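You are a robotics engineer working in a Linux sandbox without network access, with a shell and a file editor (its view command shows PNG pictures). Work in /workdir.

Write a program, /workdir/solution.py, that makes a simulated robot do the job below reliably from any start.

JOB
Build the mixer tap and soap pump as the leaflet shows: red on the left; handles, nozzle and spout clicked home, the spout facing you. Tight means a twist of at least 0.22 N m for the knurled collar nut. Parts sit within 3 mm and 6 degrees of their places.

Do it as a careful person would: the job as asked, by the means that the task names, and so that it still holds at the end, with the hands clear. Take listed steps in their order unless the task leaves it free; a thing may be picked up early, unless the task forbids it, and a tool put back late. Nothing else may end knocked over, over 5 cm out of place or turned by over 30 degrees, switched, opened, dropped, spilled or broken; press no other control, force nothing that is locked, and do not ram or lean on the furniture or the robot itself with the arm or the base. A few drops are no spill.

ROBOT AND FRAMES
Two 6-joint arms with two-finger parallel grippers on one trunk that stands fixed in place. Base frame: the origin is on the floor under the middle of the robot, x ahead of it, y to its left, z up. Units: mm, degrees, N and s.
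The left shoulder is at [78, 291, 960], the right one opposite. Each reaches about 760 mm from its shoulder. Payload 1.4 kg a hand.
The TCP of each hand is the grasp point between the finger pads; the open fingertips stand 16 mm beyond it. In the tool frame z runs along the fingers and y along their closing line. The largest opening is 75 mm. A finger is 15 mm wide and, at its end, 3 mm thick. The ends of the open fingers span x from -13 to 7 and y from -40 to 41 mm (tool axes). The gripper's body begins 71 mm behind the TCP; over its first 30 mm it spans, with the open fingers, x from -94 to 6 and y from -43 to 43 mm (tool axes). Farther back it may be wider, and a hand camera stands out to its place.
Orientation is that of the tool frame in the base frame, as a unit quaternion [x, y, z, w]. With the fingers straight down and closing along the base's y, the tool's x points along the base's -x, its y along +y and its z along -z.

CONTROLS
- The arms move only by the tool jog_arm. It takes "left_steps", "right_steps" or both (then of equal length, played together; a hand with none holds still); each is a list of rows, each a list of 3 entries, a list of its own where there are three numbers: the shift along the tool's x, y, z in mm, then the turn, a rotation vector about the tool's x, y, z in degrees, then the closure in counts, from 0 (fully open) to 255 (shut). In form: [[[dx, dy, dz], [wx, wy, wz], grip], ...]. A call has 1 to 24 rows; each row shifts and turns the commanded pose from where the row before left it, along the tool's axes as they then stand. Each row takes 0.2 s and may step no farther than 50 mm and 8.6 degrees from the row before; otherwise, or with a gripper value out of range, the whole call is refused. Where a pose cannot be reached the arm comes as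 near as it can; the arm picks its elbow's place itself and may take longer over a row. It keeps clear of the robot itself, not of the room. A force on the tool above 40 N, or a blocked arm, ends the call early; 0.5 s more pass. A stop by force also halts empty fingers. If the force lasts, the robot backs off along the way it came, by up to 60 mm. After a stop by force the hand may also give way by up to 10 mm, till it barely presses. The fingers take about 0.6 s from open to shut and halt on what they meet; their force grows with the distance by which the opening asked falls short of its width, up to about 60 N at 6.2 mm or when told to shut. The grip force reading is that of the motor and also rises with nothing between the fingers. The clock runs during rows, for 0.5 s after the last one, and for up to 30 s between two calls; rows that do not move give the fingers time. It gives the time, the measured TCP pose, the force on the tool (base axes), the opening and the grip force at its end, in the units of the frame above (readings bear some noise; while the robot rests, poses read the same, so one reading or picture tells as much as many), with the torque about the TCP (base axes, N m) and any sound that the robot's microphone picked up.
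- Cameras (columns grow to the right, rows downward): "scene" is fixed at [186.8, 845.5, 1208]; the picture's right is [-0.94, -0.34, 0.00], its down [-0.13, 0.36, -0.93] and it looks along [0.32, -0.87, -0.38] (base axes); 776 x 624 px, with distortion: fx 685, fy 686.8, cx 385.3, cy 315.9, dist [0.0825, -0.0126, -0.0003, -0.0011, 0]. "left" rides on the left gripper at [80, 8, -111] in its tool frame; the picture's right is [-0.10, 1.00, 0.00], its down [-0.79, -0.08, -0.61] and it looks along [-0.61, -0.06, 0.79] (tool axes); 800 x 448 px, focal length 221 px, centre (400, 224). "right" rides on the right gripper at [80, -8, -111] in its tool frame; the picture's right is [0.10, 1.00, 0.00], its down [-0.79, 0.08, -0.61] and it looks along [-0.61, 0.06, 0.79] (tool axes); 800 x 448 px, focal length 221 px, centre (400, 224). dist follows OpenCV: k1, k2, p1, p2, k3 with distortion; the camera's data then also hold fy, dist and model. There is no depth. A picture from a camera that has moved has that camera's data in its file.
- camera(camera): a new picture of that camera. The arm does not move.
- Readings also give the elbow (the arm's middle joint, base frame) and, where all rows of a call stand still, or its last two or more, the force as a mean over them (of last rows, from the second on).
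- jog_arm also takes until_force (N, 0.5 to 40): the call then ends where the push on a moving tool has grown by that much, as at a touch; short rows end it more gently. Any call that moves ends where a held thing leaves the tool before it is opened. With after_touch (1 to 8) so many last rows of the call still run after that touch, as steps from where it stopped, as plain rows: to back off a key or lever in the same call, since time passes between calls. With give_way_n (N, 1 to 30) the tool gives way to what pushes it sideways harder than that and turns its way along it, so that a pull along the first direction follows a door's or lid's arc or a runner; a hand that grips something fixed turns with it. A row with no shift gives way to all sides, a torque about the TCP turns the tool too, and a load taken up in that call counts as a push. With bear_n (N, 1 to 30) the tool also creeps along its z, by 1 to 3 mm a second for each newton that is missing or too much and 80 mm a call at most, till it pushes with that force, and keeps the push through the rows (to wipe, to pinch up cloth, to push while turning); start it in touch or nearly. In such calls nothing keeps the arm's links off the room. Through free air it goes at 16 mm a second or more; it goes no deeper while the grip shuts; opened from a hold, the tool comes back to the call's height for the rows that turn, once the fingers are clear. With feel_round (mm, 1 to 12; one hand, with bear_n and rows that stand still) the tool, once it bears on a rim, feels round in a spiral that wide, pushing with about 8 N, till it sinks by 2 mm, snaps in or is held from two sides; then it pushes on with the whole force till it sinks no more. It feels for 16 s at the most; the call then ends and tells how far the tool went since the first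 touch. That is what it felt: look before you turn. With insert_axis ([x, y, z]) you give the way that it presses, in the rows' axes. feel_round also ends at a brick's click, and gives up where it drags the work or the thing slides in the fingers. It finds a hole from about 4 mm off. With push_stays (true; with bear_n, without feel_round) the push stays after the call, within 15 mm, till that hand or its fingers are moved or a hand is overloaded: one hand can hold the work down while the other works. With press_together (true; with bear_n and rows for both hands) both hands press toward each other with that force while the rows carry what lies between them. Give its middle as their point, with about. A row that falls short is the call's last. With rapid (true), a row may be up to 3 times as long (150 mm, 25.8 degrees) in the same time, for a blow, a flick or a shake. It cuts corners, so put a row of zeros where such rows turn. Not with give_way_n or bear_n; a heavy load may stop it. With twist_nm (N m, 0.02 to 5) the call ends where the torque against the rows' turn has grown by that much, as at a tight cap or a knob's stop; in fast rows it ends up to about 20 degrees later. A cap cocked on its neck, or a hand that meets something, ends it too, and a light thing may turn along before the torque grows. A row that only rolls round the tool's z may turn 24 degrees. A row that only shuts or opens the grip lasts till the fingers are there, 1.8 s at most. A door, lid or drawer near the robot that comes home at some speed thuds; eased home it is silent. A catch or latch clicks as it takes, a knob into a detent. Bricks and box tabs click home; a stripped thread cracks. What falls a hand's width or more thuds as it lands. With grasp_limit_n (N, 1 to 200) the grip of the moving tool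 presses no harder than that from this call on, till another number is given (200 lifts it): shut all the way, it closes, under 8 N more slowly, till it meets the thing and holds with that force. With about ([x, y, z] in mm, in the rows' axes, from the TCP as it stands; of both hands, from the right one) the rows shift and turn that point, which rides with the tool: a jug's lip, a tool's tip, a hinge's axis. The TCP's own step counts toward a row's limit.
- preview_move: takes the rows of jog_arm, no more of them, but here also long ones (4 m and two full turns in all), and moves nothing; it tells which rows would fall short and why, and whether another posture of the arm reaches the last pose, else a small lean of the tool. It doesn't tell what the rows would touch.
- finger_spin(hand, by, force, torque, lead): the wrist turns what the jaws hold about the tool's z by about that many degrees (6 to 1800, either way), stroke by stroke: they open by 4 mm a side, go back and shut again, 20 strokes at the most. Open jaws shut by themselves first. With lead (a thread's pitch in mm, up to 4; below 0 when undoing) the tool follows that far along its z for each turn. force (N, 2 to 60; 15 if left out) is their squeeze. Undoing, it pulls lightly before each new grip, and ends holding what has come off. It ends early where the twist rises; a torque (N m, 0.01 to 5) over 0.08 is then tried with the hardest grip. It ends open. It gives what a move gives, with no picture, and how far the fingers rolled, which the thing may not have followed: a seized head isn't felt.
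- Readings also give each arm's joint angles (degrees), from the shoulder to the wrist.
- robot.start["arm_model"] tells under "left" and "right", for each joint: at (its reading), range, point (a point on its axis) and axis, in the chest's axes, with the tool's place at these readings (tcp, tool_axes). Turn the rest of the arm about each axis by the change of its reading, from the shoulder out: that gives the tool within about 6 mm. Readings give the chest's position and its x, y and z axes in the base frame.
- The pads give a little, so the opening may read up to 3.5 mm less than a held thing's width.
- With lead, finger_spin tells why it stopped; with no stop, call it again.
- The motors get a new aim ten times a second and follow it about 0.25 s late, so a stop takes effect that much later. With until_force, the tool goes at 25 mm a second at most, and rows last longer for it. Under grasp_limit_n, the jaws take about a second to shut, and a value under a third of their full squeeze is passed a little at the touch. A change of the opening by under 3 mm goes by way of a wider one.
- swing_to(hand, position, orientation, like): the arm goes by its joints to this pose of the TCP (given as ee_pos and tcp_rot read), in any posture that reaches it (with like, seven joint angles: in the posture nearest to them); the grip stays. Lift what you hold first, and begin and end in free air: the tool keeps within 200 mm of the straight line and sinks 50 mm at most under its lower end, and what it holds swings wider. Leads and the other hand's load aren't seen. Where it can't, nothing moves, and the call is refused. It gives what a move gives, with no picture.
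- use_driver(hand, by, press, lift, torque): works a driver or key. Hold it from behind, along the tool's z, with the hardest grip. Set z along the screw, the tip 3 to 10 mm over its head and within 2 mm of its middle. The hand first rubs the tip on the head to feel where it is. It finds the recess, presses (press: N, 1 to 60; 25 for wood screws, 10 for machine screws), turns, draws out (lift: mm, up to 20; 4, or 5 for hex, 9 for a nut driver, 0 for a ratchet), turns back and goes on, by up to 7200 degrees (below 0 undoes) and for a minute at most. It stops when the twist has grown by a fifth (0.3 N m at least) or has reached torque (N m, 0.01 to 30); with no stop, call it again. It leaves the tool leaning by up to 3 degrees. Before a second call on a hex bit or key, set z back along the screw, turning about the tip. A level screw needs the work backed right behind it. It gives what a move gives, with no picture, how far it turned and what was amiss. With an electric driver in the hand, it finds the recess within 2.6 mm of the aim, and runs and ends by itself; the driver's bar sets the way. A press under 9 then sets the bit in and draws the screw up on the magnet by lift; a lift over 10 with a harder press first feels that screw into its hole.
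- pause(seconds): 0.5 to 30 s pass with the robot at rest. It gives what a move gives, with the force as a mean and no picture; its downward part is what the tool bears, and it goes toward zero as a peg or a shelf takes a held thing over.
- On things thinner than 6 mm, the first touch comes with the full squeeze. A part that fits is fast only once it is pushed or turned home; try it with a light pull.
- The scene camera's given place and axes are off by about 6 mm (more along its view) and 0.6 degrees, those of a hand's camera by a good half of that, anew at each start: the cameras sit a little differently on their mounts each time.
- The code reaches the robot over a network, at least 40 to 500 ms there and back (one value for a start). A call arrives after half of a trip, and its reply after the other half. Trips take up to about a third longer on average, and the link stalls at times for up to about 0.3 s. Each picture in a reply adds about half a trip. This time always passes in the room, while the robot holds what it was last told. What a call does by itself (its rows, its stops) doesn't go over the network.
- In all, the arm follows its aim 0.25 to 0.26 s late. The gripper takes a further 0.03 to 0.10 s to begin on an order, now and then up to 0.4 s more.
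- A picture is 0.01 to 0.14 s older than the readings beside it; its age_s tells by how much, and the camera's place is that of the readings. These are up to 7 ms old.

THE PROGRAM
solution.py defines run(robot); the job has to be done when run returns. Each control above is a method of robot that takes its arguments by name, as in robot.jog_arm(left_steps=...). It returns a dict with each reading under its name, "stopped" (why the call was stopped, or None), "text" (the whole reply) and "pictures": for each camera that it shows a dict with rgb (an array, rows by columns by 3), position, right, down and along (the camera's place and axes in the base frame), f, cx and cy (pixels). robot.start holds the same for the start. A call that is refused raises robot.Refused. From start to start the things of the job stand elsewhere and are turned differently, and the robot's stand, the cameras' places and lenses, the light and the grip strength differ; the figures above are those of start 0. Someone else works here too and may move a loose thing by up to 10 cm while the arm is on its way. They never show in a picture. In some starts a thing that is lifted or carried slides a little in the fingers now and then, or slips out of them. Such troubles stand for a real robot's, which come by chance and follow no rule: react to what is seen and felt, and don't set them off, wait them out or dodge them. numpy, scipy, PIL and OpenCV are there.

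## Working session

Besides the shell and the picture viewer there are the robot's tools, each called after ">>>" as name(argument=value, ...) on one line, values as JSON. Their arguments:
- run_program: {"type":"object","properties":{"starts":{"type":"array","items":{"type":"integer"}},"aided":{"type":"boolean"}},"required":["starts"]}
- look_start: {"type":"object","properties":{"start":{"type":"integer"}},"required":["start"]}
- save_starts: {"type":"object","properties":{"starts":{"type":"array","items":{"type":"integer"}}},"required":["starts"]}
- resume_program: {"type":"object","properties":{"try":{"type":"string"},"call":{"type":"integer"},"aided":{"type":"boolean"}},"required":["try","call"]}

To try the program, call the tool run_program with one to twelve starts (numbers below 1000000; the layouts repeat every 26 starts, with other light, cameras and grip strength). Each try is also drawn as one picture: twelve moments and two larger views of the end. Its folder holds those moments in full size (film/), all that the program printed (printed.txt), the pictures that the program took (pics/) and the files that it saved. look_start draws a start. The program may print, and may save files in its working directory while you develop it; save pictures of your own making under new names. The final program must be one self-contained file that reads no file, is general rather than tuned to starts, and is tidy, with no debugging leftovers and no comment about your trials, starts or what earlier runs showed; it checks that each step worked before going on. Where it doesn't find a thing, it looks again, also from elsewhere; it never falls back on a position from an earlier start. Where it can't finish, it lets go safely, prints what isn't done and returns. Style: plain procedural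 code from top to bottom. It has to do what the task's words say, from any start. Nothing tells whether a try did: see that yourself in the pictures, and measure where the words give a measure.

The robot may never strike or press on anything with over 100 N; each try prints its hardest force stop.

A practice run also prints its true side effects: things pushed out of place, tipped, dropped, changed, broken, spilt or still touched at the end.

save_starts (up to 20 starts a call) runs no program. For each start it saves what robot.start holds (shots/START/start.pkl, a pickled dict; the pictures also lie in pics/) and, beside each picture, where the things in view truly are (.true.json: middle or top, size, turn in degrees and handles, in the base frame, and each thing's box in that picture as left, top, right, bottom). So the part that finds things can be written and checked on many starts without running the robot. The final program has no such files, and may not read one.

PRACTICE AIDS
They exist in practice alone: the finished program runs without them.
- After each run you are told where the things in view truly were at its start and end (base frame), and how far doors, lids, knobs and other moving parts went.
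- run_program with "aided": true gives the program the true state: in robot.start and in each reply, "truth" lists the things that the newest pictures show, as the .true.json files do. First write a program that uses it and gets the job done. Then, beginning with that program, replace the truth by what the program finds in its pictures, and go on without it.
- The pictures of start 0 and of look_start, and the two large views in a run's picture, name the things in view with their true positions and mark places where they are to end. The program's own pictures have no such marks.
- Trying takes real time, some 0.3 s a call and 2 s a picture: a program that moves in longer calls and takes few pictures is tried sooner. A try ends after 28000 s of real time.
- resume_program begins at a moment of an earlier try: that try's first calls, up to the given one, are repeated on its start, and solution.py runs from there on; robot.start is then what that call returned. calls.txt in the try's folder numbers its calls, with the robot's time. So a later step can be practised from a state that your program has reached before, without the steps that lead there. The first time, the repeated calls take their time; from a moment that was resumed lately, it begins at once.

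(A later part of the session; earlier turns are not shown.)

```bash
cd /workdir/dev; cat lg.sh; for s in 0 1 2 3 7 8 11 14; do echo "=== $s"; grep -E '^(MISHAP|FAILED|DRAG|MARK (bear|spout$|spout ))|TWIST' ../runs/025_start$s/log.txt | cut -c1-170; done; for f in mk/all_*.txt; do echo $f; cut -c1-150 $f | grep -E '=====|MISHAP|FAILED|!' | head -12; done
```

```text
#!/bin/bash
# lg.sh run : compact log
d=/workdir/runs/$1; sed -e 's/ lag \[[^]]*\]//; s/ M \[[^]]*\]//; s/  */ /g; s/\[ /[/g' $d/log.txt | cut -c1-${2:-200}; cat $d/printed.txt | tail -20
=== 0
MARK bearings 65 MB 219 cpu 74 threads 1 1 02:03
   TWIST 1440 0.55
MISHAP the right arm was stopped on its way 311
   TWIST 1380 0.6
MISHAP the nozzle was not where it had been 581
MISHAP the right arm was stopped on its way 615
MISHAP the handle was not where it had been 678
MISHAP the handle slipped out of the fingers 690
DRAG blue handle [107.07  83.53 -65.  ]
DRAG blue handle [108.91  87.23 -57.28]
MARK spout 922 MB 219 cpu 218 threads 1 1 02:31
=== 1
MARK bearings 60 MB 208 cpu 69 threads 1 1 02:03
   TWIST 1440 0.5
   TWIST 1440 0.53
MISHAP the shroud slipped out of the fingers 442
MISHAP the fingers missed the spout 723
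MISHAP the right arm was stopped on its way 736
MISHAP a spout was not found 824
FAILED a spout was not found 
=== 2
MARK bearings 62 MB 207 cpu 61 threads 1 1 02:02
   TWIST 1440 0.53
   TWIST 1380 0.54
DRAG blue handle [101.47  88.78 -65.  ]
DRAG blue handle [101.02  86.96 -65.  ]
DRAG blue handle [101.47  86.88 -65.  ]
MISHAP the spout did not go in 1008
MARK spout 1099 MB 207 cpu 643 threads 1 1 03:03
=== 3
MARK bearings 66 MB 213 cpu 68 threads 1 1 02:03
MISHAP the right camera cannot get a side view 228
   TWIST 1440 0.57
   TWIST 1440 0.53
MISHAP the spout did not go in 901
MISHAP a spout was not found 997
FAILED a spout was not found 
=== 7
MARK bearings 53 MB 204 cpu 58 threads 1 1 02:01
   TWIST 1440 0.6
   TWIST 1440 0.52
MISHAP the fingers missed the spout 672
MISHAP the right arm has no clear way 676
MISHAP the right arm has no clear way 678
MISHAP the spout was not where it had been 683
MISHAP the right arm has no clear way 687
MISHAP the right arm was stopped on its way 713
MISHAP the right arm was stopped on its way 732
MARK spout 990 MB 239 cpu 413 threads 1 1 02:48
=== 8
MARK bearings 63 MB 216 cpu 79 threads 1 1 02:03
MISHAP the nut slipped out of the fingers 240
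   TWIST 1440 0.57
   TWIST 1320 0.09
   TWIST 1440 0.53
MISHAP the left arm was stopped on its way 547
DRAG blue handle [ 86.19  43.9  -65.  ]
DRAG blue handle [ 88.39  54.99 -65.  ]
MISHAP the handle was not where it had been 819
DRAG blue handle [ 88.09  54.62 -65.  ]
MISHAP the handle was not where it had been 879
DRAG blue handle [ 88.59  52.51 -65.  ]
MISHAP the handle was not where it had been 888
DRAG blue handle [ 88.5   53.03 -65.  ]
MISHAP the handle was not where it had been 897
DRAG blue handle [ 89.4   51.09 -65.  ]
DRAG blue handle [ 90.46  50.08 -65.  ]
DRAG blue handle [ 95.99  64.4  -65.  ]
MISHAP the handle was not where it had been 993
DRAG blue handle [ 95.99  66.5  -65.  ]
MISHAP the handle was not where it had been 1002
DRAG blue handle [ 96.65  65.71 -65.  ]
MISHAP the handle was not where it had been 1011
DRAG blue handle [ 96.44  66.12 -65.  ]
MISHAP the handle was not where it had been 1020
FAILED the handle was not where it had been 
=== 11
MARK bearings 68 MB 216 cpu 70 threads 1 1 02:03
   TWIST 1380 0.55
   TWIST 1440 0.55
MISHAP the spout sits askew in the fingers 737
MISHAP a spout was not found 842
FAILED a spout was not found 
=== 14
MARK bearings 60 MB 208 cpu 62 threads 1 1 02:02
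   TWIST 1440 0.57
   TWIST 1440 0.54
MISHAP the nozzle did not go in 620
MISHAP the nozzle did not go in 753
MISHAP the nozzle did not go in 947
MISHAP the nozzle did not go in 1104
MISHAP the nozzle did not go in 1224
MISHAP the nozzle sits askew in the fingers 1312
MISHAP the nozzle was not where it had been 1327
MISHAP the handle was not where it had been 1404
MISHAP the spout sits askew in the fingers 1519
MARK spout 1615 MB 208 cpu 337 threads 1 1 03:16
mk/all_1.txt
===== 1 Stopped: the red handle could not be brought to its seat. Not done: red handle, blue handle, spout robot time 2318 calls 683 cpu 202 longest 9
   FAILED the red handle could not be brought to its seat 
   ! soap pump flange REACH release 1 [-54.  73.  36.  85.   5. -35.]
   ! spout bush CLEAR lower 1 0.4
   ! trim ring CLEAR grasp 3 -2.7
   ! trim ring CLEAR lift_out 1 -2.3
   ! trim ring CLEAR lower 1 0.9
   ! trim ring CLEAR release 1 0.9
mk/all_3.txt
===== 3 Stopped: the red handle could not be brought to its seat. Not done: red handle, blue handle, spout robot time 2239 calls 681 cpu 144 longest 6
   FAILED the red handle could not be brought to its seat 
   ! spout bush CLEAR lower 1 1.0
   ! blue cartridge CLEAR grasp 3 -1.4
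   ! blue cartridge CLEAR lift_out 1 1.2
   ! soap nozzle CLEAR lower 1 1.5
   ! soap nozzle CLEAR release 1 1.0
   ! soap nozzle REACH release 1 [ 43.  70.  57.  86. -19.  33.]
mk/all_7.txt
===== 7 Stopped: the soap pump flange could not be brought to its seat. Not done: soap pump flange, spout bush, red cartridge, blue cartridge, left co
   FAILED the soap pump flange could not be brought to its seat 
   ! soap pump flange CLEAR travel 3 -11.7
   ! soap pump flange CLEAR approach 2 -11.6
   ! soap pump flange REACH drag 1 [  9.  76.  23.  76. -34. -75.]
   ! soap pump flange CLEAR drag 2 -10.6
mk/all_9.txt
===== 9 Stopped: the red handle could not be brought to its seat. Not done: red handle, blue handle, spout robot time 2214 calls 663 cpu 144 longest 9
   FAILED the red handle could not be brought to its seat 
   ! spout bush CLEAR lower 1 0.4
   ! soap pump CLEAR lower 1 1.5
   ! soap nozzle CLEAR grasp 3 -0.8
   ! soap nozzle CLEAR lift_out 1 -0.8
   ! soap nozzle CLEAR lower 1 1.1
   ! soap nozzle CLEAR release 1 1.1
```

```bash
cd /workdir/dev; for s in 0 1 2 3 7 8 11 14; do echo "=== $s"; grep -E '^MARK' ../runs/025_start$s/log.txt | awk '{printf "%s:%s/%s/%s ", substr($2,1,8),$3,$7,$NF}'; echo; ls -la --time-style=full-iso ../runs/025_start$s/state.pkl | awk '{print $7}'; done; cat > sp.sh <<'E'
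#!/bin/bash
# sp.sh run step [width] : compact log of a step
d=/workdir/runs/$1; awk -v s="STEP $2" '/^STEP/{on=($0==s)} on' $d/log.txt | sed -e 's/ lag \[[^]]*\]//; s/ M \[[^]]*\]//; s/  */ /g; s/\[ /[/g; s/ \]/]/g; s/grasp_limit_n//' | cut -c1-${3:-170}
E
chmod +x sp.sh; ./sp.sh 025_start0 spout
```

```text
=== 0
bearings:65/74/02:03 soap_pum:107/78/02:05 spout_bu:142/83/02:06 red_cart:173/87/02:07 blue_car:205/91/02:08 left_col:299/97/02:12 right_co:412/109/02:16 trim_rin:448/114/02:17 left_shr:489/119/02:18 right_sh:532/124/02:19 soap_pum:578/131/02:20 soap_noz:675/161/02:24 red_hand:728/171/02:25 touch:740/176/02:26 touch:780/188/02:27 blue_han:853/205/02:29 spout:922/218/02:31 
02:31:36.285329907
=== 1
bearings:60/69/02:03 soap_pum:101/73/02:05 spout_bu:131/77/02:07 red_cart:166/82/02:08 blue_car:206/86/02:09 left_col:296/93/02:13 right_co:393/99/02:17 trim_rin:431/104/02:18 left_shr:481/110/02:20 right_sh:518/115/02:21 soap_pum:555/120/02:23 soap_noz:611/128/02:25 red_hand:645/133/02:26 blue_han:699/142/02:28 
04:22:44.676005269
=== 2
bearings:62/61/02:02 soap_pum:96/66/02:04 spout_bu:131/70/02:06 red_cart:163/74/02:07 blue_car:207/80/02:08 left_col:309/88/02:12 right_co:404/94/02:17 trim_rin:440/99/02:18 left_shr:486/105/02:20 right_sh:517/109/02:21 soap_pum:571/117/02:23 soap_noz:622/124/02:25 red_hand:656/129/02:26 touch:668/136/02:27 touch:706/148/02:28 touch:745/161/02:29 blue_han:819/175/02:32 spout:1099/643/03:03 
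03:03:22.740219122
=== 3
bearings:66/68/02:03 soap_pum:103/73/02:05 spout_bu:138/77/02:06 red_cart:175/81/02:08 blue_car:216/86/02:09 left_col:323/96/02:13 right_co:425/103/02:18 trim_rin:454/107/02:19 left_shr:486/111/02:20 right_sh:517/115/02:21 soap_pum:559/121/02:22 soap_noz:610/128/02:25 red_hand:637/132/02:26 blue_han:668/138/02:27 
04:20:56.408010131
=== 7
bearings:53/58/02:01 soap_pum:81/61/02:03 spout_bu:115/66/02:05 red_cart:150/70/02:06 blue_car:185/74/02:07 left_col:273/80/02:11 right_co:371/87/02:15 trim_rin:398/90/02:16 left_shr:441/96/02:18 right_sh:475/100/02:19 soap_pum:508/105/02:20 soap_noz:576/115/02:22 red_hand:614/122/02:24 blue_han:647/128/02:25 spout:990/413/02:48 
02:48:06.804260256
=== 8
bearings:63/79/02:03 soap_pum:110/84/02:06 spout_bu:144/89/02:07 red_cart:192/94/02:09 blue_car:229/99/02:10 left_col:345/108/02:14 right_co:461/114/02:19 trim_rin:503/119/02:20 left_shr:535/123/02:21 right_sh:611/142/02:24 soap_pum:645/146/02:26 soap_noz:694/154/02:27 red_hand:741/161/02:29 touch:754/169/02:30 touch:911/526/02:52 touch:958/551/02:54 
02:57:58.568233680
=== 11
bearings:68/70/02:03 soap_pum:99/74/02:05 spout_bu:139/79/02:07 red_cart:189/84/02:08 blue_car:229/89/02:09 left_col:334/97/02:13 right_co:428/103/02:17 trim_rin:456/107/02:18 left_shr:493/112/02:19 right_sh:528/116/02:20 soap_pum:562/120/02:21 soap_noz:617/129/02:23 red_hand:652/134/02:24 blue_han:704/143/02:26 
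04:09:26.084041133
=== 14
bearings:60/62/02:02 soap_pum:89/66/02:03 spout_bu:119/70/02:05 red_cart:157/75/02:06 blue_car:198/80/02:08 left_col:296/87/02:12 right_co:379/93/02:16 trim_rin:405/97/02:17 left_shr:437/101/02:18 right_sh:471/105/02:19 soap_pum:506/110/02:20 soap_noz:1401/254/03:01 red_hand:1438/261/03:03 blue_han:1484/270/03:06 spout:1615/337/03:16 
03:16:30.548183743
STEP spout
PLAN spout right False [-27.74 -290.15 -59.01] -> [-27.74 -290.15 -59.01] hold 0 tilt 35 headings [-41, 59] lean 0
 travel [-296.6 359.49 199.85] (22, array([44., 44.]), np.float64(44.0), np.float64(200.0))
 854 l 1548.6 [-297.6 359.8 198.4] h20 t15.5 F [-0.3, 0.4, -0.8] w 0.0 45.9 
 travel [4.39 -317.79 99.75] (14, array([18., 20.]), np.float64(18.0), np.float64(150.0))
 855 r 1551.8 [5. -315.5 101.1] h-40 t15.1 F [-1.85, -0.17, -0.61] w 44.1 0.1 
 locate spout [-1.56 3.66 -4.13] 0.71
 travel [-29.82 -289.06 99.9] (8, array([22., 16.]), np.float64(16.0), np.float64(100.0))
 857 r 1554.1 [-28.7 -287.4 100.6] h-42 t34.8 F [1.0, 0.9, -0.7] w 44.1 0.0 
 858 r 1556.1 [-28.7 -286.7 80.5] h-42 t34.8 F [0.3, 0.04, -0.07] w 44.1 0.0 
 locate spout [-0.39 1.1 -1.8] 0.68
 860 r 1558.1 [-31.1 -289.5 51.3] h-42 t34.9 F [-0.38, -0.02, 0.4] w 44.1 0.1 
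 861 r 1560.9 [-30.3 -289.3 50.9] h-42 t34.8 F [-0.42, -0.03, -0.02] w 17.8 11.1 {'': 7} 
 862 r 1561.9 [-30.7 -288. 50.7] h-42 t35.0 F [0.26, 0.27, 1.64] w 17.7 22.8 {'': 25} 
 863 r 1562.9 [-30.4 -289.4 50.9] h-43 t34.9 F [-1.24, -0.39, 0.17] w 17.2 60.4 {'': 200} 
 864 r 1566.9 [-28.7 -299.2 50.6] h59 t35.4 F [-3.19, 0.35, 2.26] w 17.2 60.6 
 865 r 1568.3 [-26.6 -299.7 50.4] h59 t35.5 F [-0.23, 0.03, 0.32] w 31.3 0.0 
 866 r 1570.0 [-24.9 -300. 78.] h59 t35.5 F [-0.03, 0.31, -0.64] w 31.3 0.1 
PLAN spout right True [-24.78 -294.26 -57.61] -> [0. 0. 33.5] hold 0 tilt 60 headings [-41, 80] lean 0
 travel [-48.76 -273.25 171.83] (19, array([14., 16.]), np.float64(14.0), np.float64(187.0))
 867 r 1575.5 [-48.5 -271.6 173.5] h-41 t39.6 F [-0.63, -0.19, 0.09] w 44.1 0.0 
 locate spout [0.93 -3.49 5.2] 0.42
 travel [-37.03 -281.64 96.51] (9, array([13., -1.]), np.float64(-1.0), np.float64(182.0))
 869 r 1578.2 [-37.4 -279.2 98.1] h-40 t59.7 F [-2.7, -0.1, 0.6] w 44.1 0.0 
 870 r 1580.2 [-35.3 -280.7 77.8] h-40 t60.1 F [0.26, 0.56, 0.77] w 44.1 0.0 
 locate spout [0.03 3.01 -2.98] 0.4
 872 r 1582.3 [-37.5 -280.3 47.] h-40 t59.8 F [-0.69, -0.09, 0.97] w 44.1 0.0 
 873 r 1585.0 [-37.5 -281.1 45.5] h-40 t59.8 F [-0.15, 0.24, 0.24] w 18.0 4.3 {'': 7} 
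 874 r 1586.5 [-37.5 -280.9 45.5] h-40 t59.8 F [-0.26, 0.26, -0.09] w 17.6 21.3 {'': 25} 
 875 r 1587.5 [-37.5 -280.7 45.5] h-40 t59.8 F [-0.15, 0.1, 0.2] w 17.2 60.0 {'': 200} 
 876 r 1589.5 [-41.5 -280.9 101.5] h-40 t58.8 F [0.2, 0.9, -1.5] w 17.2 60.1 
 877 r 1590.3 [-41.6 -281.2 108.4] h-40 t58.8 F [0.1, 0.6, -1.5] w 17.2 59.6 
 travel [-2.11 -12.17 199.16] (17, array([20., 21.]), np.float64(20.0), np.float64(213.0))
 878 r 1594.8 [0.9 -16.2 202.7] h79 t59.2 F [-4.5, -1.5, -3.4] w 17.2 60.0 
 watch 0.81 [-272.79 40.67 178.91]
 travel [-169.76 116.67 171.27] (16, array([44., 44.]), np.float64(44.0), np.float64(200.0))
 879 l 1598.6 [-169.7 116.8 171.7] h39 t49.9 F [-0.3, 1.18, -0.48] w 0.0 46.0 
 880 r 1600.5 [1.6 -15.5 192.2] h79 t58.8 F [-0.85, -0.24, -2.01] w 17.2 60.0 
 tap right [0.55 0.42 -0.06 -1. -1.06 2.65] 0.46
 tap left [0.26 -0.22 -0.08 1.17 0.15 1.31] 0.4
 held [-0.18 -1.4 -1.26 2.85 -0.79 -6.] [0.45 0.41] at [8.98 0.99 80.93] [-1.58 0.49]
 miss [0.47 1.58 -1.76 -8.98 -0.99 1.63]
 883 r 1603.5 [-3.6 -18.1 189.8] h81 t59.3 F [1.3, 0.67, -1.66] w 17.2 60.0 
 tap right [0.53 -0.8 0.02 3.09 -0.04 -0.14] 0.54
 tap left [0.37 -0.15 0.02 0.64 0.93 1.32] 0.4
 held [-0.44 -0.71 0.25 1.97 0.03 1.5] [0.49 0.48] at [0.14 0.53 80.65] [-0.4 -1.]
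 miss [-1. 0.39 -0.92 -0.14 -0.53 1.35]
 886 r 1606.5 [-3.6 -16.2 188.5] h82 t57.9 F [1.57, 0.24, -1.44] w 17.2 60.2 
 tap right [0.51 -0.3 -0.09 1.51 -0.35 0.37] 0.49
 tap left [0.36 -0.19 0.08 0.61 1. 1.31] 0.4
 held [-0.44 1.14 0.64 -0.14 -0.23 0.33] [0.49 0.5] at [0.33 -2.24 78.93] [-0.54 1.55]
 miss [0.76 0.35 0.79 0.09 0.75 -0.55]
 889 r 1609.3 [-2.6 -17.9 188.3] h81 t58.7 F [-0.34, -0.27, -2.05] w 17.2 60.4 
 tap right [0.28 -0.41 -0.14 2.54 -1.21 -0.49] 0.54
 tap left [0.42 -0.26 0.08 0.82 1.24 1.6] 0.42
 held [-0.11 -0.16 -0.11 0.48 -0.05 0.4] [0.51 0.49] at [0.58 -0.4 79.01] [-0.31 -0.37]
 miss [-0.28 0.22 -0.01 -0.34 0.88 -0.57]
 892 r 1612.3 [-1.6 -15.8 189.9] h81 t58.4 F [-0.55, -0.51, -1.97] w 17.2 60.3 
 tap right [0.96 0.23 0.09 -1.36 1.67 1.56] 0.46
 tap left [0.39 -0.36 -0.05 1.51 0.7 1.85] 0.41
 held [0.15 -0.07 -0.55 -0.91 -0.08 0.48] [0.49 0.5] at [2.21 0.24 82.24] [0.35 0.63]
 miss [0.7 -0.26 0.48 -2.39 -0.74 2.61]
 895 r 1615.2 [-5.2 -17.7 186.1] h81 t58.8 F [1.76, 0.63, -1.35] w 17.2 59.7 
 tap right [0.34 -0.58 -0.11 2.46 -0.89 -1.21] 0.52
 tap left [0.46 -0.37 -0.01 1.33 0.96 2.1] 0.4
 held [0.32 -0.05 0.15 1.24 0.53 -0.43] [0.49 0.46] at [-3.32 0.34 76.26] [0.45 -0.57]
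 miss [-0.5 -0.25 -0.67 2.74 0.65 -2.76]
 898 r 1618.0 [-3.2 -16. 188.4] h81 t58.4 F [1.23, 0.69, -1.73] w 17.2 59.9 
 tap right [0.45 -0.5 -0.14 2.75 -0.59 -0.12] 0.52
 tap left [0.49 -0.31 0.02 0.96 1.15 1.96] 0.41
 held [-0.29 0.39 0.77 1.12 -0.51 3.87] [0.48 0.49] at [0.78 0.82 82.63] [-0.51 0.53]
 miss [0.53 0.51 0.59 -0.78 -0.82 3.33]
 901 r 1620.9 [-2.5 -18. 186.5] h81 t58.9 F [1.35, 0.54, -1.69] w 17.2 59.9 
 tap right [0.4 -0.57 -0.04 2.58 -1.14 -0.4] 0.51
 tap left [0.16 -0.25 -0.18 1.12 -0.74 1.02] 0.4
 held [0.58 0.15 0.25 -0.18 0.38 -0.94] [0.47 0.48] at [-0.82 0.02 79.79] [0.66 -0.15]
 miss [-0.19 -0.27 -0. -0.13 -0.14 1.13]
 904 r 1623.4 [-2.5 -17.6 184.] h81 t59.1 F [1.03, 0.36, -1.73] w 17.2 59.5 
 905 r 1625.0 [-2.9 -17.6 179.4] h81 t58.9 F [1.45, 0.17, -1.21] w 17.2 60.0 
 906 r 1626.8 [-2.8 -18. 174.4] h81 t59.1 F [1.79, 0.84, -1.12] w 17.2 60.9 
 907 r 1628.6 [-3.1 -18.1 168.2] h81 t59.1 F [1.2, 0.52, -1.8] w 17.2 60.4 
 908 r 1630.6 [-3.2 -17.4 162.5] h81 t59.2 F [-1.47, -0.8, -1.82] w 17.2 59.8 
 909 r 1632.3 [-3.1 -18.4 157.5] h81 t59.1 F [0.47, 0.12, -1.39] w 17.2 59.9 
 910 r 1634.3 [-2.9 -17.5 150.9] h81 t59.1 F [-1.56, -0.38, -1.55] w 17.2 60.0 
 911 r 1636.1 [-3.2 -17.6 145.1] h81 t59.1 F [0.89, 0.09, -1.45] w 17.2 60.6 
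 912 r 1637.9 [-3.5 -16.8 140.6] h81 t59.3 F [-1.16, -0.51, 0.05] w 17.2 59.5 
 913 r 1639.1 [-3.2 -17.2 140.4] h81 t59.6 F [0.4, -0.63, 1.43] w 17.2 60.0 
 914 r 1640.2 [-3. -17.2 140.2] h81 t59.7 F [-0.16, -0.65, 1.65] w 17.1 60.0 
 915 r 1641.8 [-3.1 -15.2 139.6] h81 t60.4 F [0.55, -0.72, 2.89] w 17.1 59.7 
 916 r 1643.4 [-2.5 -14. 139.3] h82 t60.7 F [-0.35, -0.45, 3.08] w 17.1 60.3 
 917 r 1645.0 [-3.5 -14.2 137.9] h82 t60.8 F [-4.21, -3.18, 3.95] w 17.1 60.0 heard: snap
 BASE 31.9 ['snap']
 918 r 1646.0 [-3.8 -14.3 138.2] h82 t60.9 F [-3.4, -2.5, 4.0] w 17.1 59.9 
 919 r 1647.6 [-4.6 -14.4 137.7] h82 t61.1 F [0.42, -0.18, 0.4] w 31.2 0.0 
 920 r 1649.4 [-2.6 -15.1 162.8] h82 t60.2 F [0.99, 0.31, -0.33] w 31.2 0.1 
 tap right [1.1 -0.86 0.34 1.11 0.04 2.81] 0.2
 tap left [0.39 -0.26 0.06 0.64 1.02 1.09] 0.4
 seen spout -2 [0.47 0.44 0.43 0.41 0.38 0.34 0.3 0.31 0.31 0.3 0.29 0.27 0.26 0.24 0.26]
MARK spout 922 MB 219 cpu 218 threads 1 1 02:31
 travel [-296.6 359.49 199.85] (16, array([44., 44.]), np.float64(44.0), np.float64(200.0))
 923 l 1653.5 [-298.1 359.7 198.1] h21 t15.6 F [0.3, -1.2, 0.0] w 0.0 46.2 
 travel [-302.15 -366.8 224.01] (25, array([6., 44.]), np.float64(6.0), np.float64(224.0))
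 924 r 1659.3 [-301. -360.1 224.8] h-21 t15.2 F [0.7, -0.3, 0.9] w 31.2 0.1 
 925 r 1660.1 [-303.9 -364.2 225.6] h-23 t15.3 F [0.8, -0.9, 0.8] w 31.2 0.0 
```

View /workdir/runs/025_start0/film.png

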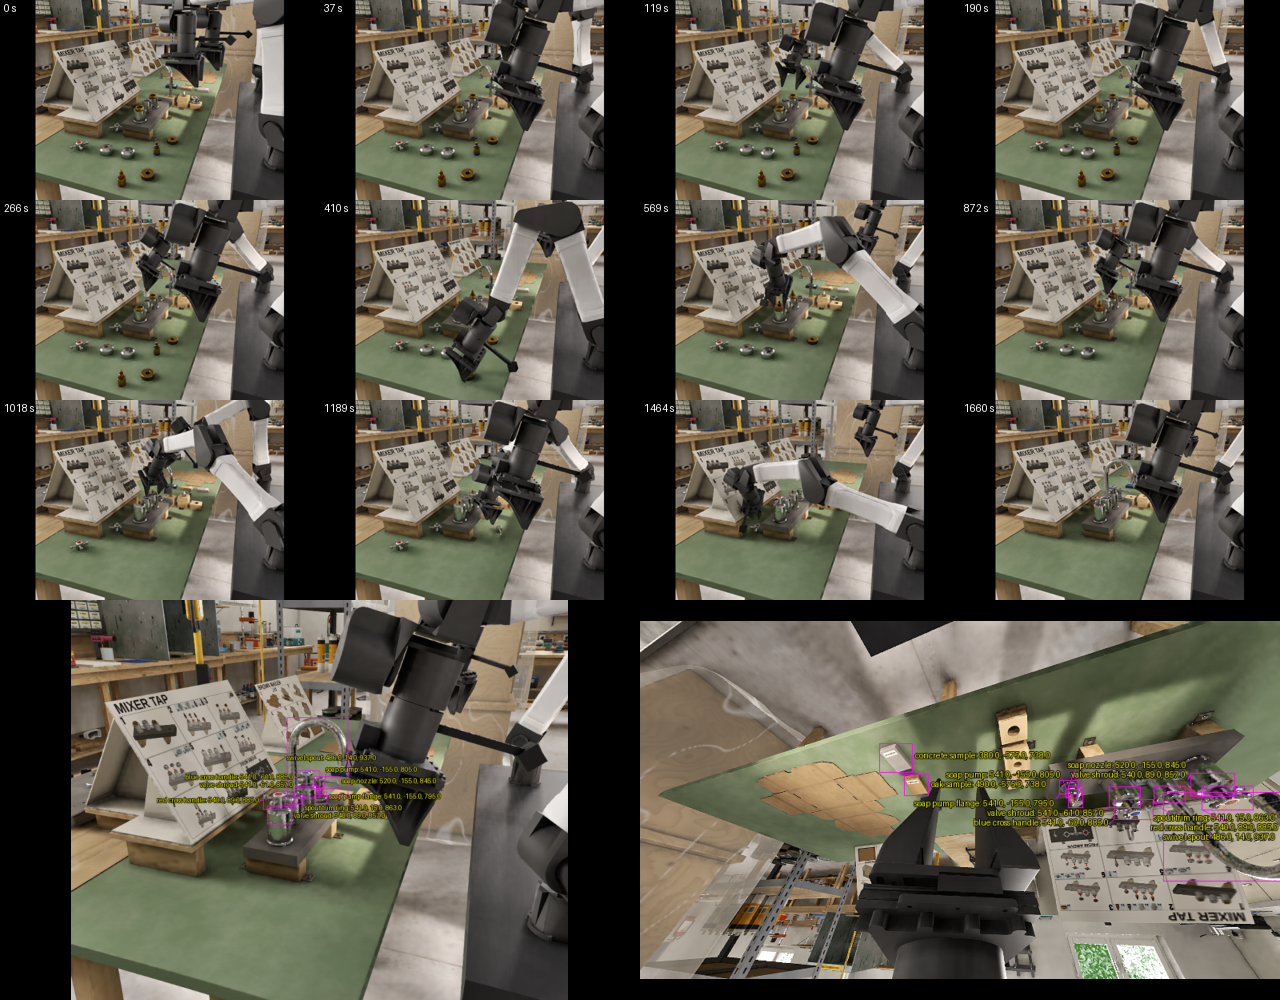

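```bash
cd /workdir/dev; ./sp.sh 025_start1 spout 150 | grep -v -E 'tap (left|right)' | head -75; echo; ./sp.sh 025_start11 spout 150 | grep -v -E 'tap (left|right)' | head -60
```

```text
STEP spout
PLAN spout right False [-27.44 -290.01 -59.01] -> [-27.44 -290.01 -59.01] hold 0 tilt 35 headings [-40, 10] lean 0
 travel [-285.57 367.4 214.05] (24, array([30., 44.]), np.float64(23.0), np.float64(214.0))
 700 l 1541.7 [-285.3 367.7 215.6] h19 t15.1 F [1.2, 0.1, 1.5] w 0.1 41.3 
 travel [4.93 -317.37 99.74] (15, array([21., 18.]), np.float64(18.0), np.float64(134.0))
 701 r 1545.5 [3.9 -317.2 101.7] h-40 t5.0 F [-2.47, -0.03, -0.35] w 43.7 0.0 
 locate spout [-0.02 5.26 -3.31] 0.49
 travel [-28.09 -288.33 99.87] (11, array([19., 16.]), np.float64(15.0), np.float64(100.0))
 703 r 1549.1 [-28.6 -288.5 102.1] h-40 t34.5 F [0.9, 0.8, -0.3] w 43.7 0.0 
 704 r 1551.4 [-29.1 -288.4 81.] h-40 t34.9 F [-0.2, 0.6, 0.39] w 43.7 0.0 
 locate spout [-0.04 -1.07 -3.] 0.55
 706 r 1554.2 [-29.9 -290. 50.3] h-40 t34.9 F [-0.57, 0.49, 0.66] w 43.7 0.1 
 707 r 1558.0 [-29.9 -289.7 49.8] h-40 t35.0 F [-0.1, -0.11, 0.1] w 17.9 6.0 {'': 7} 
 708 r 1559.3 [-29.9 -289.6 49.8] h-40 t35.0 F [0.05, 0.09, 0.08] w 17.3 24.7 {'': 25} 
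 709 r 1560.6 [-29.9 -289.5 49.8] h-40 t35.0 F [0.35, 0.37, 0.22] w 17.3 52.6 {'': 200} 
 710 r 1563.8 [-31.9 -294.6 49.2] h9 t35.2 F [-0.31, 0.11, 2.72] w 17.3 53.3 
 711 r 1565.5 [-31.2 -294.5 49.7] h9 t35.0 F [-0.99, -0.03, 0.57] w 31.4 0.0 
 712 r 1567.7 [-31.2 -294.5 78.9] h9 t35.0 F [0.19, 0.36, -0.75] w 31.4 0.1 
PLAN spout right True [-23.71 -294.68 -58.16] -> [0. 0. 33.5] hold 0 tilt 55 headings [-81, 90] lean 0
 travel [-19.01 -323.11 147.28] (17, array([15., 13.]), np.float64(13.0), np.float64(167.0))
 713 r 1573.1 [-18.1 -322.8 150.9] h-81 t24.6 F [-1.97, -0.31, -0.42] w 44.5 0.1 
 locate spout [3.46 1.41 3.12] 0.44
 travel [-24.79 -280.73 97.2] (7, array([17., -1.]), np.float64(-1.0), np.float64(177.0))
 715 r 1576.6 [-30.8 -301. 138.7] h-76 t64.9 F [-8.4, 5.2, 26.9] w 43.5 0.0 
 716 r 1578.5 [-33.1 -310.5 140.3] h-74 t70.4 F [-1.2, 0.4, 4.7] w 42.6 0.0 stopped in row 6 (right hand): the force on the tool passed its limit at 4
 locate spout [-8.03 3.94 -7.79] 0.43
 718 r 1582.0 [-30.3 -311.8 142.] h-76 t72.7 F [-3.0, -0.8, 5.5] w 40.3 0.1 stopped in row 7 (right hand): the force on the tool passed its limit at 5
 719 r 1585.5 [-32.3 -308.3 131.9] h-77 t70.5 F [-0.14, 0.24, 1.67] w 0.2 40.8 {'': 7} stops so far: 2, the hardest at 55 N
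 720 r 1587.0 [-32.3 -308.3 131.9] h-77 t70.5 F [0.86, 0.6, -0.14] w 0.2 41.1 {'': 25} stops so far: 2, the hardest at 55 N
 721 r 1588.3 [-32.3 -308.3 131.9] h-77 t70.5 F [0.9, 1.1, -0.06] w 0.2 40.8 {'': 200} stops so far: 2, the hardest at 55 N
 722 r 1590.1 [-39.1 -308.4 133.5] h-76 t69.7 F [-16.66, -2.83, 7.17] w 41.5 0.1 stops so far: 2, the hardest at 55 N
 723 r 1592.0 [-21.3 -306. 165.1] h-77 t68.8 F [-0.7, -1.7, -0.2] w 43.3 0.0 stops so far: 2, the hardest at 55 N
MISHAP the fingers missed the spout 723
LOOK ['spout'] [-30. -255. -53.]
 travel [-136.02 -147.81 100.52] (14, array([-16., 40.]), np.float64(-16.0), np.float64(216.0))
 724 r 1596.3 [-149.5 -155.3 108.1] h-44 t44.5 F [0.6, 0.4, 0.26] w 74.9 0.1 stops so far: 2, the hardest at 55 N
 berth spout 0.63 15.796782724401863
FOUND spout [-27.44 -290.01 -59.01] tilt 0 yaw 16 tint 0.00
PLAN spout right True [-27.44 -290.01 -59.01] -> [0. 0. 33.5] hold 0 tilt 55 headings [-74, 90] lean 0
 travel [-19.59 -317.74 146.43] (13, array([44., 11.]), np.float64(11.0), np.float64(183.0))
 726 r 1602.6 [-19.3 -316.9 145.4] h-74 t25.1 F [-1.71, -0.59, -0.68] w 44.0 0.1 stops so far: 2, the hardest at 55 N
 locate spout [0.34 2.27 4.98] 0.41
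 travel [-28.28 -274.4 96.31] (7, array([17., -2.]), np.float64(-3.0), np.float64(170.0))
 728 r 1606.4 [-30.6 -271.9 96.6] h-74 t54.4 F [-1.6, -0.5, -0.1] w 44.0 0.0 stops so far: 2, the hardest at 55 N
 729 r 1608.7 [-29.4 -272.7 74.9] h-74 t55.1 F [0.39, -0.11, -0.04] w 44.0 0.0 stops so far: 2, the hardest at 55 N
 locate spout [6.09 -0.33 -0.47] 0.32
 731 r 1611.5 [-29.2 -275. 45.3] h-68 t54.9 F [1.23, 0.75, -0.11] w 44.0 0.0 stops so far: 2, the hardest at 55 N
 732 r 1614.7 [-30.1 -274.8 45.3] h-68 t54.9 F [-0.02, 0.25, 0.15] w 17.8 5.8 {'': 7} stops so far: 2, the hardest at 55 N
 733 r 1616.0 [-30. -275. 45.2] h-68 t54.9 F [-1.08, -0.11, 0.28] w 17.1 24.3 {'': 25} stops so far: 2, the hardest at 55 N
 734 r 1617.3 [-30. -274.8 45.1] h-68 t54.9 F [-1.26, 0.05, -0.09] w 16.5 52.8 {'': 200} stops so far: 2, the hardest at 55 N
 735 r 1619.6 [-31.8 -273.8 103.9] h-68 t54.3 F [1.0, 0.4, -3.5] w 16.5 53.0 stops so far: 2, the hardest at 55 N
 travel [-0.04 -11.38 200.46] (25, array([14., 21.]), np.float64(14.0), np.float64(216.0))
 736 r 1622.8 [-153.8 -179.7 78.7] h-28 t26.5 F [-0.3, -0.9, -0.4] w 0.0 41.0 stopped in row 9 (right hand): the held thing left the tool; the command
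MISHAP the right arm was stopped on its way 736
 737 r 1624.3 [-153.6 -180.1 78.8] h-28 t26.6 F [0.13, 0.43, 0.13] w 0.0 40.8 stops so far: 2, the hardest at 55 N
 738 r 1626.1 [-153.6 -180.4 78.8] h-28 t26.6 F [-0.01, 0.29, 0.02] w 13.9 0.0 stops so far: 2, the hardest at 55 N
 739 r 1628.3 [-154.4 -180.9 108.1] h-28 t26.5 F [0.3, 0.46, -0.61] w 13.9 0.1 stops so far: 2, the hardest at 55 N
LOOK ['spout'] [-150. -165. -53.]
 travel [-159.82 -154.38 18.12] (9, array([13., 40.]), np.float64(13.0), np.float64(109.0))
 740 r 1631.4 [-160.6 -157.3 18.3] h-27 t44.9 F [-0.16, -0.24, 0.49] w 74.7 0.1 stops so far: 2, the hardest at 55 N
 berth spout 0.5 -24.203217282883042
 seat spout 0.17 37.5
LOOK ['spout'] [-27.44 -290.01 37.99]
 travel [-81.38 -291.82 246.28] (15, array([40., 44.]), np.float64(25.0), np.float64(246.0))
 742 r 1652.7 [-80.5 -293.4 244.9] h7 t15.3 F [-1.07, 0.01, -0.73] w 74.7 0.1 stops so far: 2, the hardest at 55 N
 berth spout 0.46 -160.20321727466526
 seat spout 0.17 75.5
LOOK ['spout'] [-27.44 -290.01 37.99]
 travel [-177.53 -304.24 191.51] (13, array([44., 34.]), np.float64(31.0), np.float64(246.0))
 744 r 1686.1 [-178.8 -304.9 190.8] h7 t44.8 F [1.13, 0.18, 0.77] w 74.7 0.0 stops so far: 2, the hardest at 55 N
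 berth spout 0.45 11.796782723454095
 seat spout 0.13 75.5
LOOK ['spout'] [-210. -75. -53.]
 travel [-299.1 -413.89 194.76] (10, array([34., 44.]), np.float64(34.0), np.float64(195.0))
 746 r 1719.6 [-299.6 -413.9 194.1] h-19 t15.2 F [-0.1, 0.1, 0.1] w 74.7 0.3 stops so far: 2, the hardest at 55 N

STEP spout
PLAN spout right False [-26.65 -290.01 -59.02] -> [-26.65 -290.01 -59.02] hold 0 tilt 35 headings [-40, 60] lean 0
 travel [-303.99 448.99 211.12] (26, array([44., 44.]), np.float64(44.0), np.float64(211.0))
 705 l 1356.6 [-307.1 447.7 211.9] h22 t15.0 F [0.6, -0.2, 1.0] w 0.1 44.9 
 travel [5.77 -317.32 99.74] (14, array([23., 18.]), np.float64(18.0), np.float64(154.0))
 706 r 1360.3 [19.2 -322.9 112.7] h-40 t9.5 F [-3.11, 0.77, 11.26] w 44.5 2.0 
 locate spout [3.1 -0.56 1.98] 0.25
 travel [-33.28 -283.46 99.72] (14, array([18., 16.]), np.float64(16.0), np.float64(113.0))
 708 r 1363.3 [-48.3 -280.4 93.4] h-37 t30.8 F [2.0, -1.2, 0.1] w 43.8 0.0 
 709 r 1365.4 [-51.5 -278.2 71.4] h-37 t30.6 F [-0.1, 0.09, 0.8] w 43.8 0.1 
 locate spout [-15.41 0.04 -4.78] 0.47
 711 r 1367.7 [-37.1 -288.4 51.2] h-52 t35.8 F [0.17, -0.06, 0.12] w 43.8 0.1 
 712 r 1369.0 [-32.3 -285.2 51.1] h-53 t35.2 F [-1.2, 0.0, 0.09] w 43.8 0.1 
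 713 r 1371.9 [-31.8 -285.1 50.7] h-53 t35.0 F [-0.14, -0.05, 0.08] w 17.9 10.4 {'': 7} 
 714 r 1373.0 [-31.9 -284.7 50.6] h-53 t35.1 F [0.82, 0.49, 1.86] w 17.5 23.1 {'': 25} 
 715 r 1374.0 [-31.8 -285. 50.6] h-53 t35.1 F [-0.44, -0.24, 0.67] w 17.4 58.8 {'': 200} 
 716 r 1378.3 [-34.5 -295.9 52.1] h60 t34.0 F [0.42, -4.68, 2.43] w 17.4 58.5 
 717 r 1379.8 [-38.2 -287.8 52.5] h60 t35.4 F [1.62, -3.35, 0.86] w 31.6 1.6 
 718 r 1381.7 [-37.3 -286.4 78.8] h60 t36.1 F [2.77, -1.93, -1.52] w 31.4 2.1 
PLAN spout right True [-28.82 -290.17 -57.54] -> [0. 0. 33.5] hold 0 tilt 55 headings [-30, 90] lean 0
 travel [-47.2 -279.63 172.9] (17, array([6., 14.]), np.float64(6.0), np.float64(201.0))
 719 r 1386.8 [-55.2 -273. 175.4] h-30 t30.5 F [1.74, -0.44, 0.5] w 43.5 0.1 
 locate spout [3.51 -1.97 3.08] 0.47
 travel [-40.69 -282.2 97.76] (11, array([18., -1.]), np.float64(-1.0), np.float64(175.0))
 721 r 1389.7 [-41. -281.3 99.] h-27 t54.9 F [-1.8, 0.1, -0.2] w 43.5 0.1 
 722 r 1391.8 [-39.9 -282.1 77.8] h-26 t55.4 F [0.01, 0.34, 0.99] w 43.5 0.2 
 locate spout [10.03 -3.93 -1.59] 0.34
 724 r 1394.1 [-42.2 -285.7 46.5] h-17 t54.8 F [0.1, 0.21, 0.73] w 43.5 0.1 
 725 r 1396.8 [-42.3 -285.2 45.9] h-16 t54.6 F [0.37, 0.09, -0.09] w 17.9 4.8 {'': 7} 
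 726 r 1397.9 [-42.3 -285.1 45.8] h-16 t54.6 F [0.39, 0.68, 0.03] w 17.1 20.6 {'': 25} 
 727 r 1399.0 [-42.2 -285.5 45.9] h-16 t54.8 F [0.11, -0.05, 0.14] w 17.0 59.0 {'': 200} 
 728 r 1401.1 [-46.8 -286.9 102.1] h-16 t53.0 F [0.2, 0.0, -3.2] w 16.6 59.0 
 729 r 1402.0 [-47.4 -286.8 107.6] h-16 t53.0 F [-0.2, -0.6, -3.1] w 16.6 59.0 
 travel [0.05 -11.95 200.73] (16, array([17., 21.]), np.float64(17.0), np.float64(215.0))
 730 r 1406.3 [4. -16.4 200.9] h90 t53.2 F [-3.3, -0.1, -3.4] w 16.7 58.7 
 watch 0.79 [-271.34 49.44 178.91]
 travel [-162.05 123.61 168.66] (19, array([44., 44.]), np.float64(44.0), np.float64(211.0))
 731 l 1410.3 [-163.9 122.6 168.8] h38 t49.4 F [-0.31, 1.06, 0.03] w 0.1 45.2 
 732 r 1412.4 [4.5 -15.3 191.4] h90 t53.1 F [2.55, -0.11, -1.01] w 16.7 59.7 
 held [-0.17 -3.36 -7.53 4.01 -1.27 -3.37] [0.43 0.41] at [6.47 3.43 82.01] [-1.98 -0.15]
 miss [-0.28 1.97 -7.82 -6.47 -3.43 2.71]
 735 r 1416.0 [40.8 -10.2 193.8] h-262 t54.6 F [-3.32, 1.15, -4.33] w 16.7 59.3 
 held [0.32 1.17 -0.89 -1.17 0.07 -6.6] [0.31 0.51] at [62.64 8.8 82.24] [-12.13 -2.33]
 miss [-2.39 12.22 -0.37 -62.64 -8.8 2.94]
MISHAP the spout sits askew in the fingers 737
 738 r 1418.3 [47.7 -8.7 187.8] h-262 t55.0 F [-22.56, -0.75, -13.33] w 16.7 59.3 
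 travel [-303.99 448.99 211.12] (19, array([44., 44.]), np.float64(44.0), np.float64(211.0))
 739 l 1421.7 [-305.9 447.4 210.7] h22 t14.5 F [-0.7, 0.2, -1.4] w 0.1 45.3 
 740 r 1423.1 [49. -8.5 203.8] h-262 t55.9 F [3.9, 0.1, 0.2] w 0.0 44.6 stopped in row 1 (right hand): the held thing left the tool; the commanded pos
 741 r 1424.4 [43.9 -9.6 204.3] h-263 t55.6 F [-2.47, -0.28, -0.46] w 0.0 45.7 heard: thud, thud
 742 r 1425.8 [48.8 -8.3 207.3] h-263 t55.8 F [-2.61, 0.06, -0.84] w 14.0 0.0 
 743 r 1427.2 [52.3 -7.9 174.5] h-263 t55.1 F [-1.6, 0.5, 1.1] w 14.0 0.0 stopped in row 2 (right hand): the force on the tool passed its limit at 40 
LOOK ['spout'] [60. -15. -53.]
LOOK ['spout'] [90. 15. -53.]
LOOK ['spout'] [32. -33. 12.]
LOOK ['spout'] [60. 45. -53.]
 travel [-298.45 -303.65 191.53] (24, array([-85., 44.]), np.float64(-85.0), np.float64(208.0))
 744 r 1434.2 [-297.5 -303.5 188.7] h-20 t14.0 F [-0.3, 0.2, -0.8] w 14.0 0.0 stops so far: 1, the hardest at 40 N
 travel [39.85 204.93 100.41] (23, array([44., 44.]), np.float64(44.0), np.float64(211.0))
 745 l 1440.2 [37.6 206. 95.1] h-85 t44.8 F [-2.4, 0.2, 0.5] w 74.8 0.0 stops so far: 1, the hardest at 40 N
```

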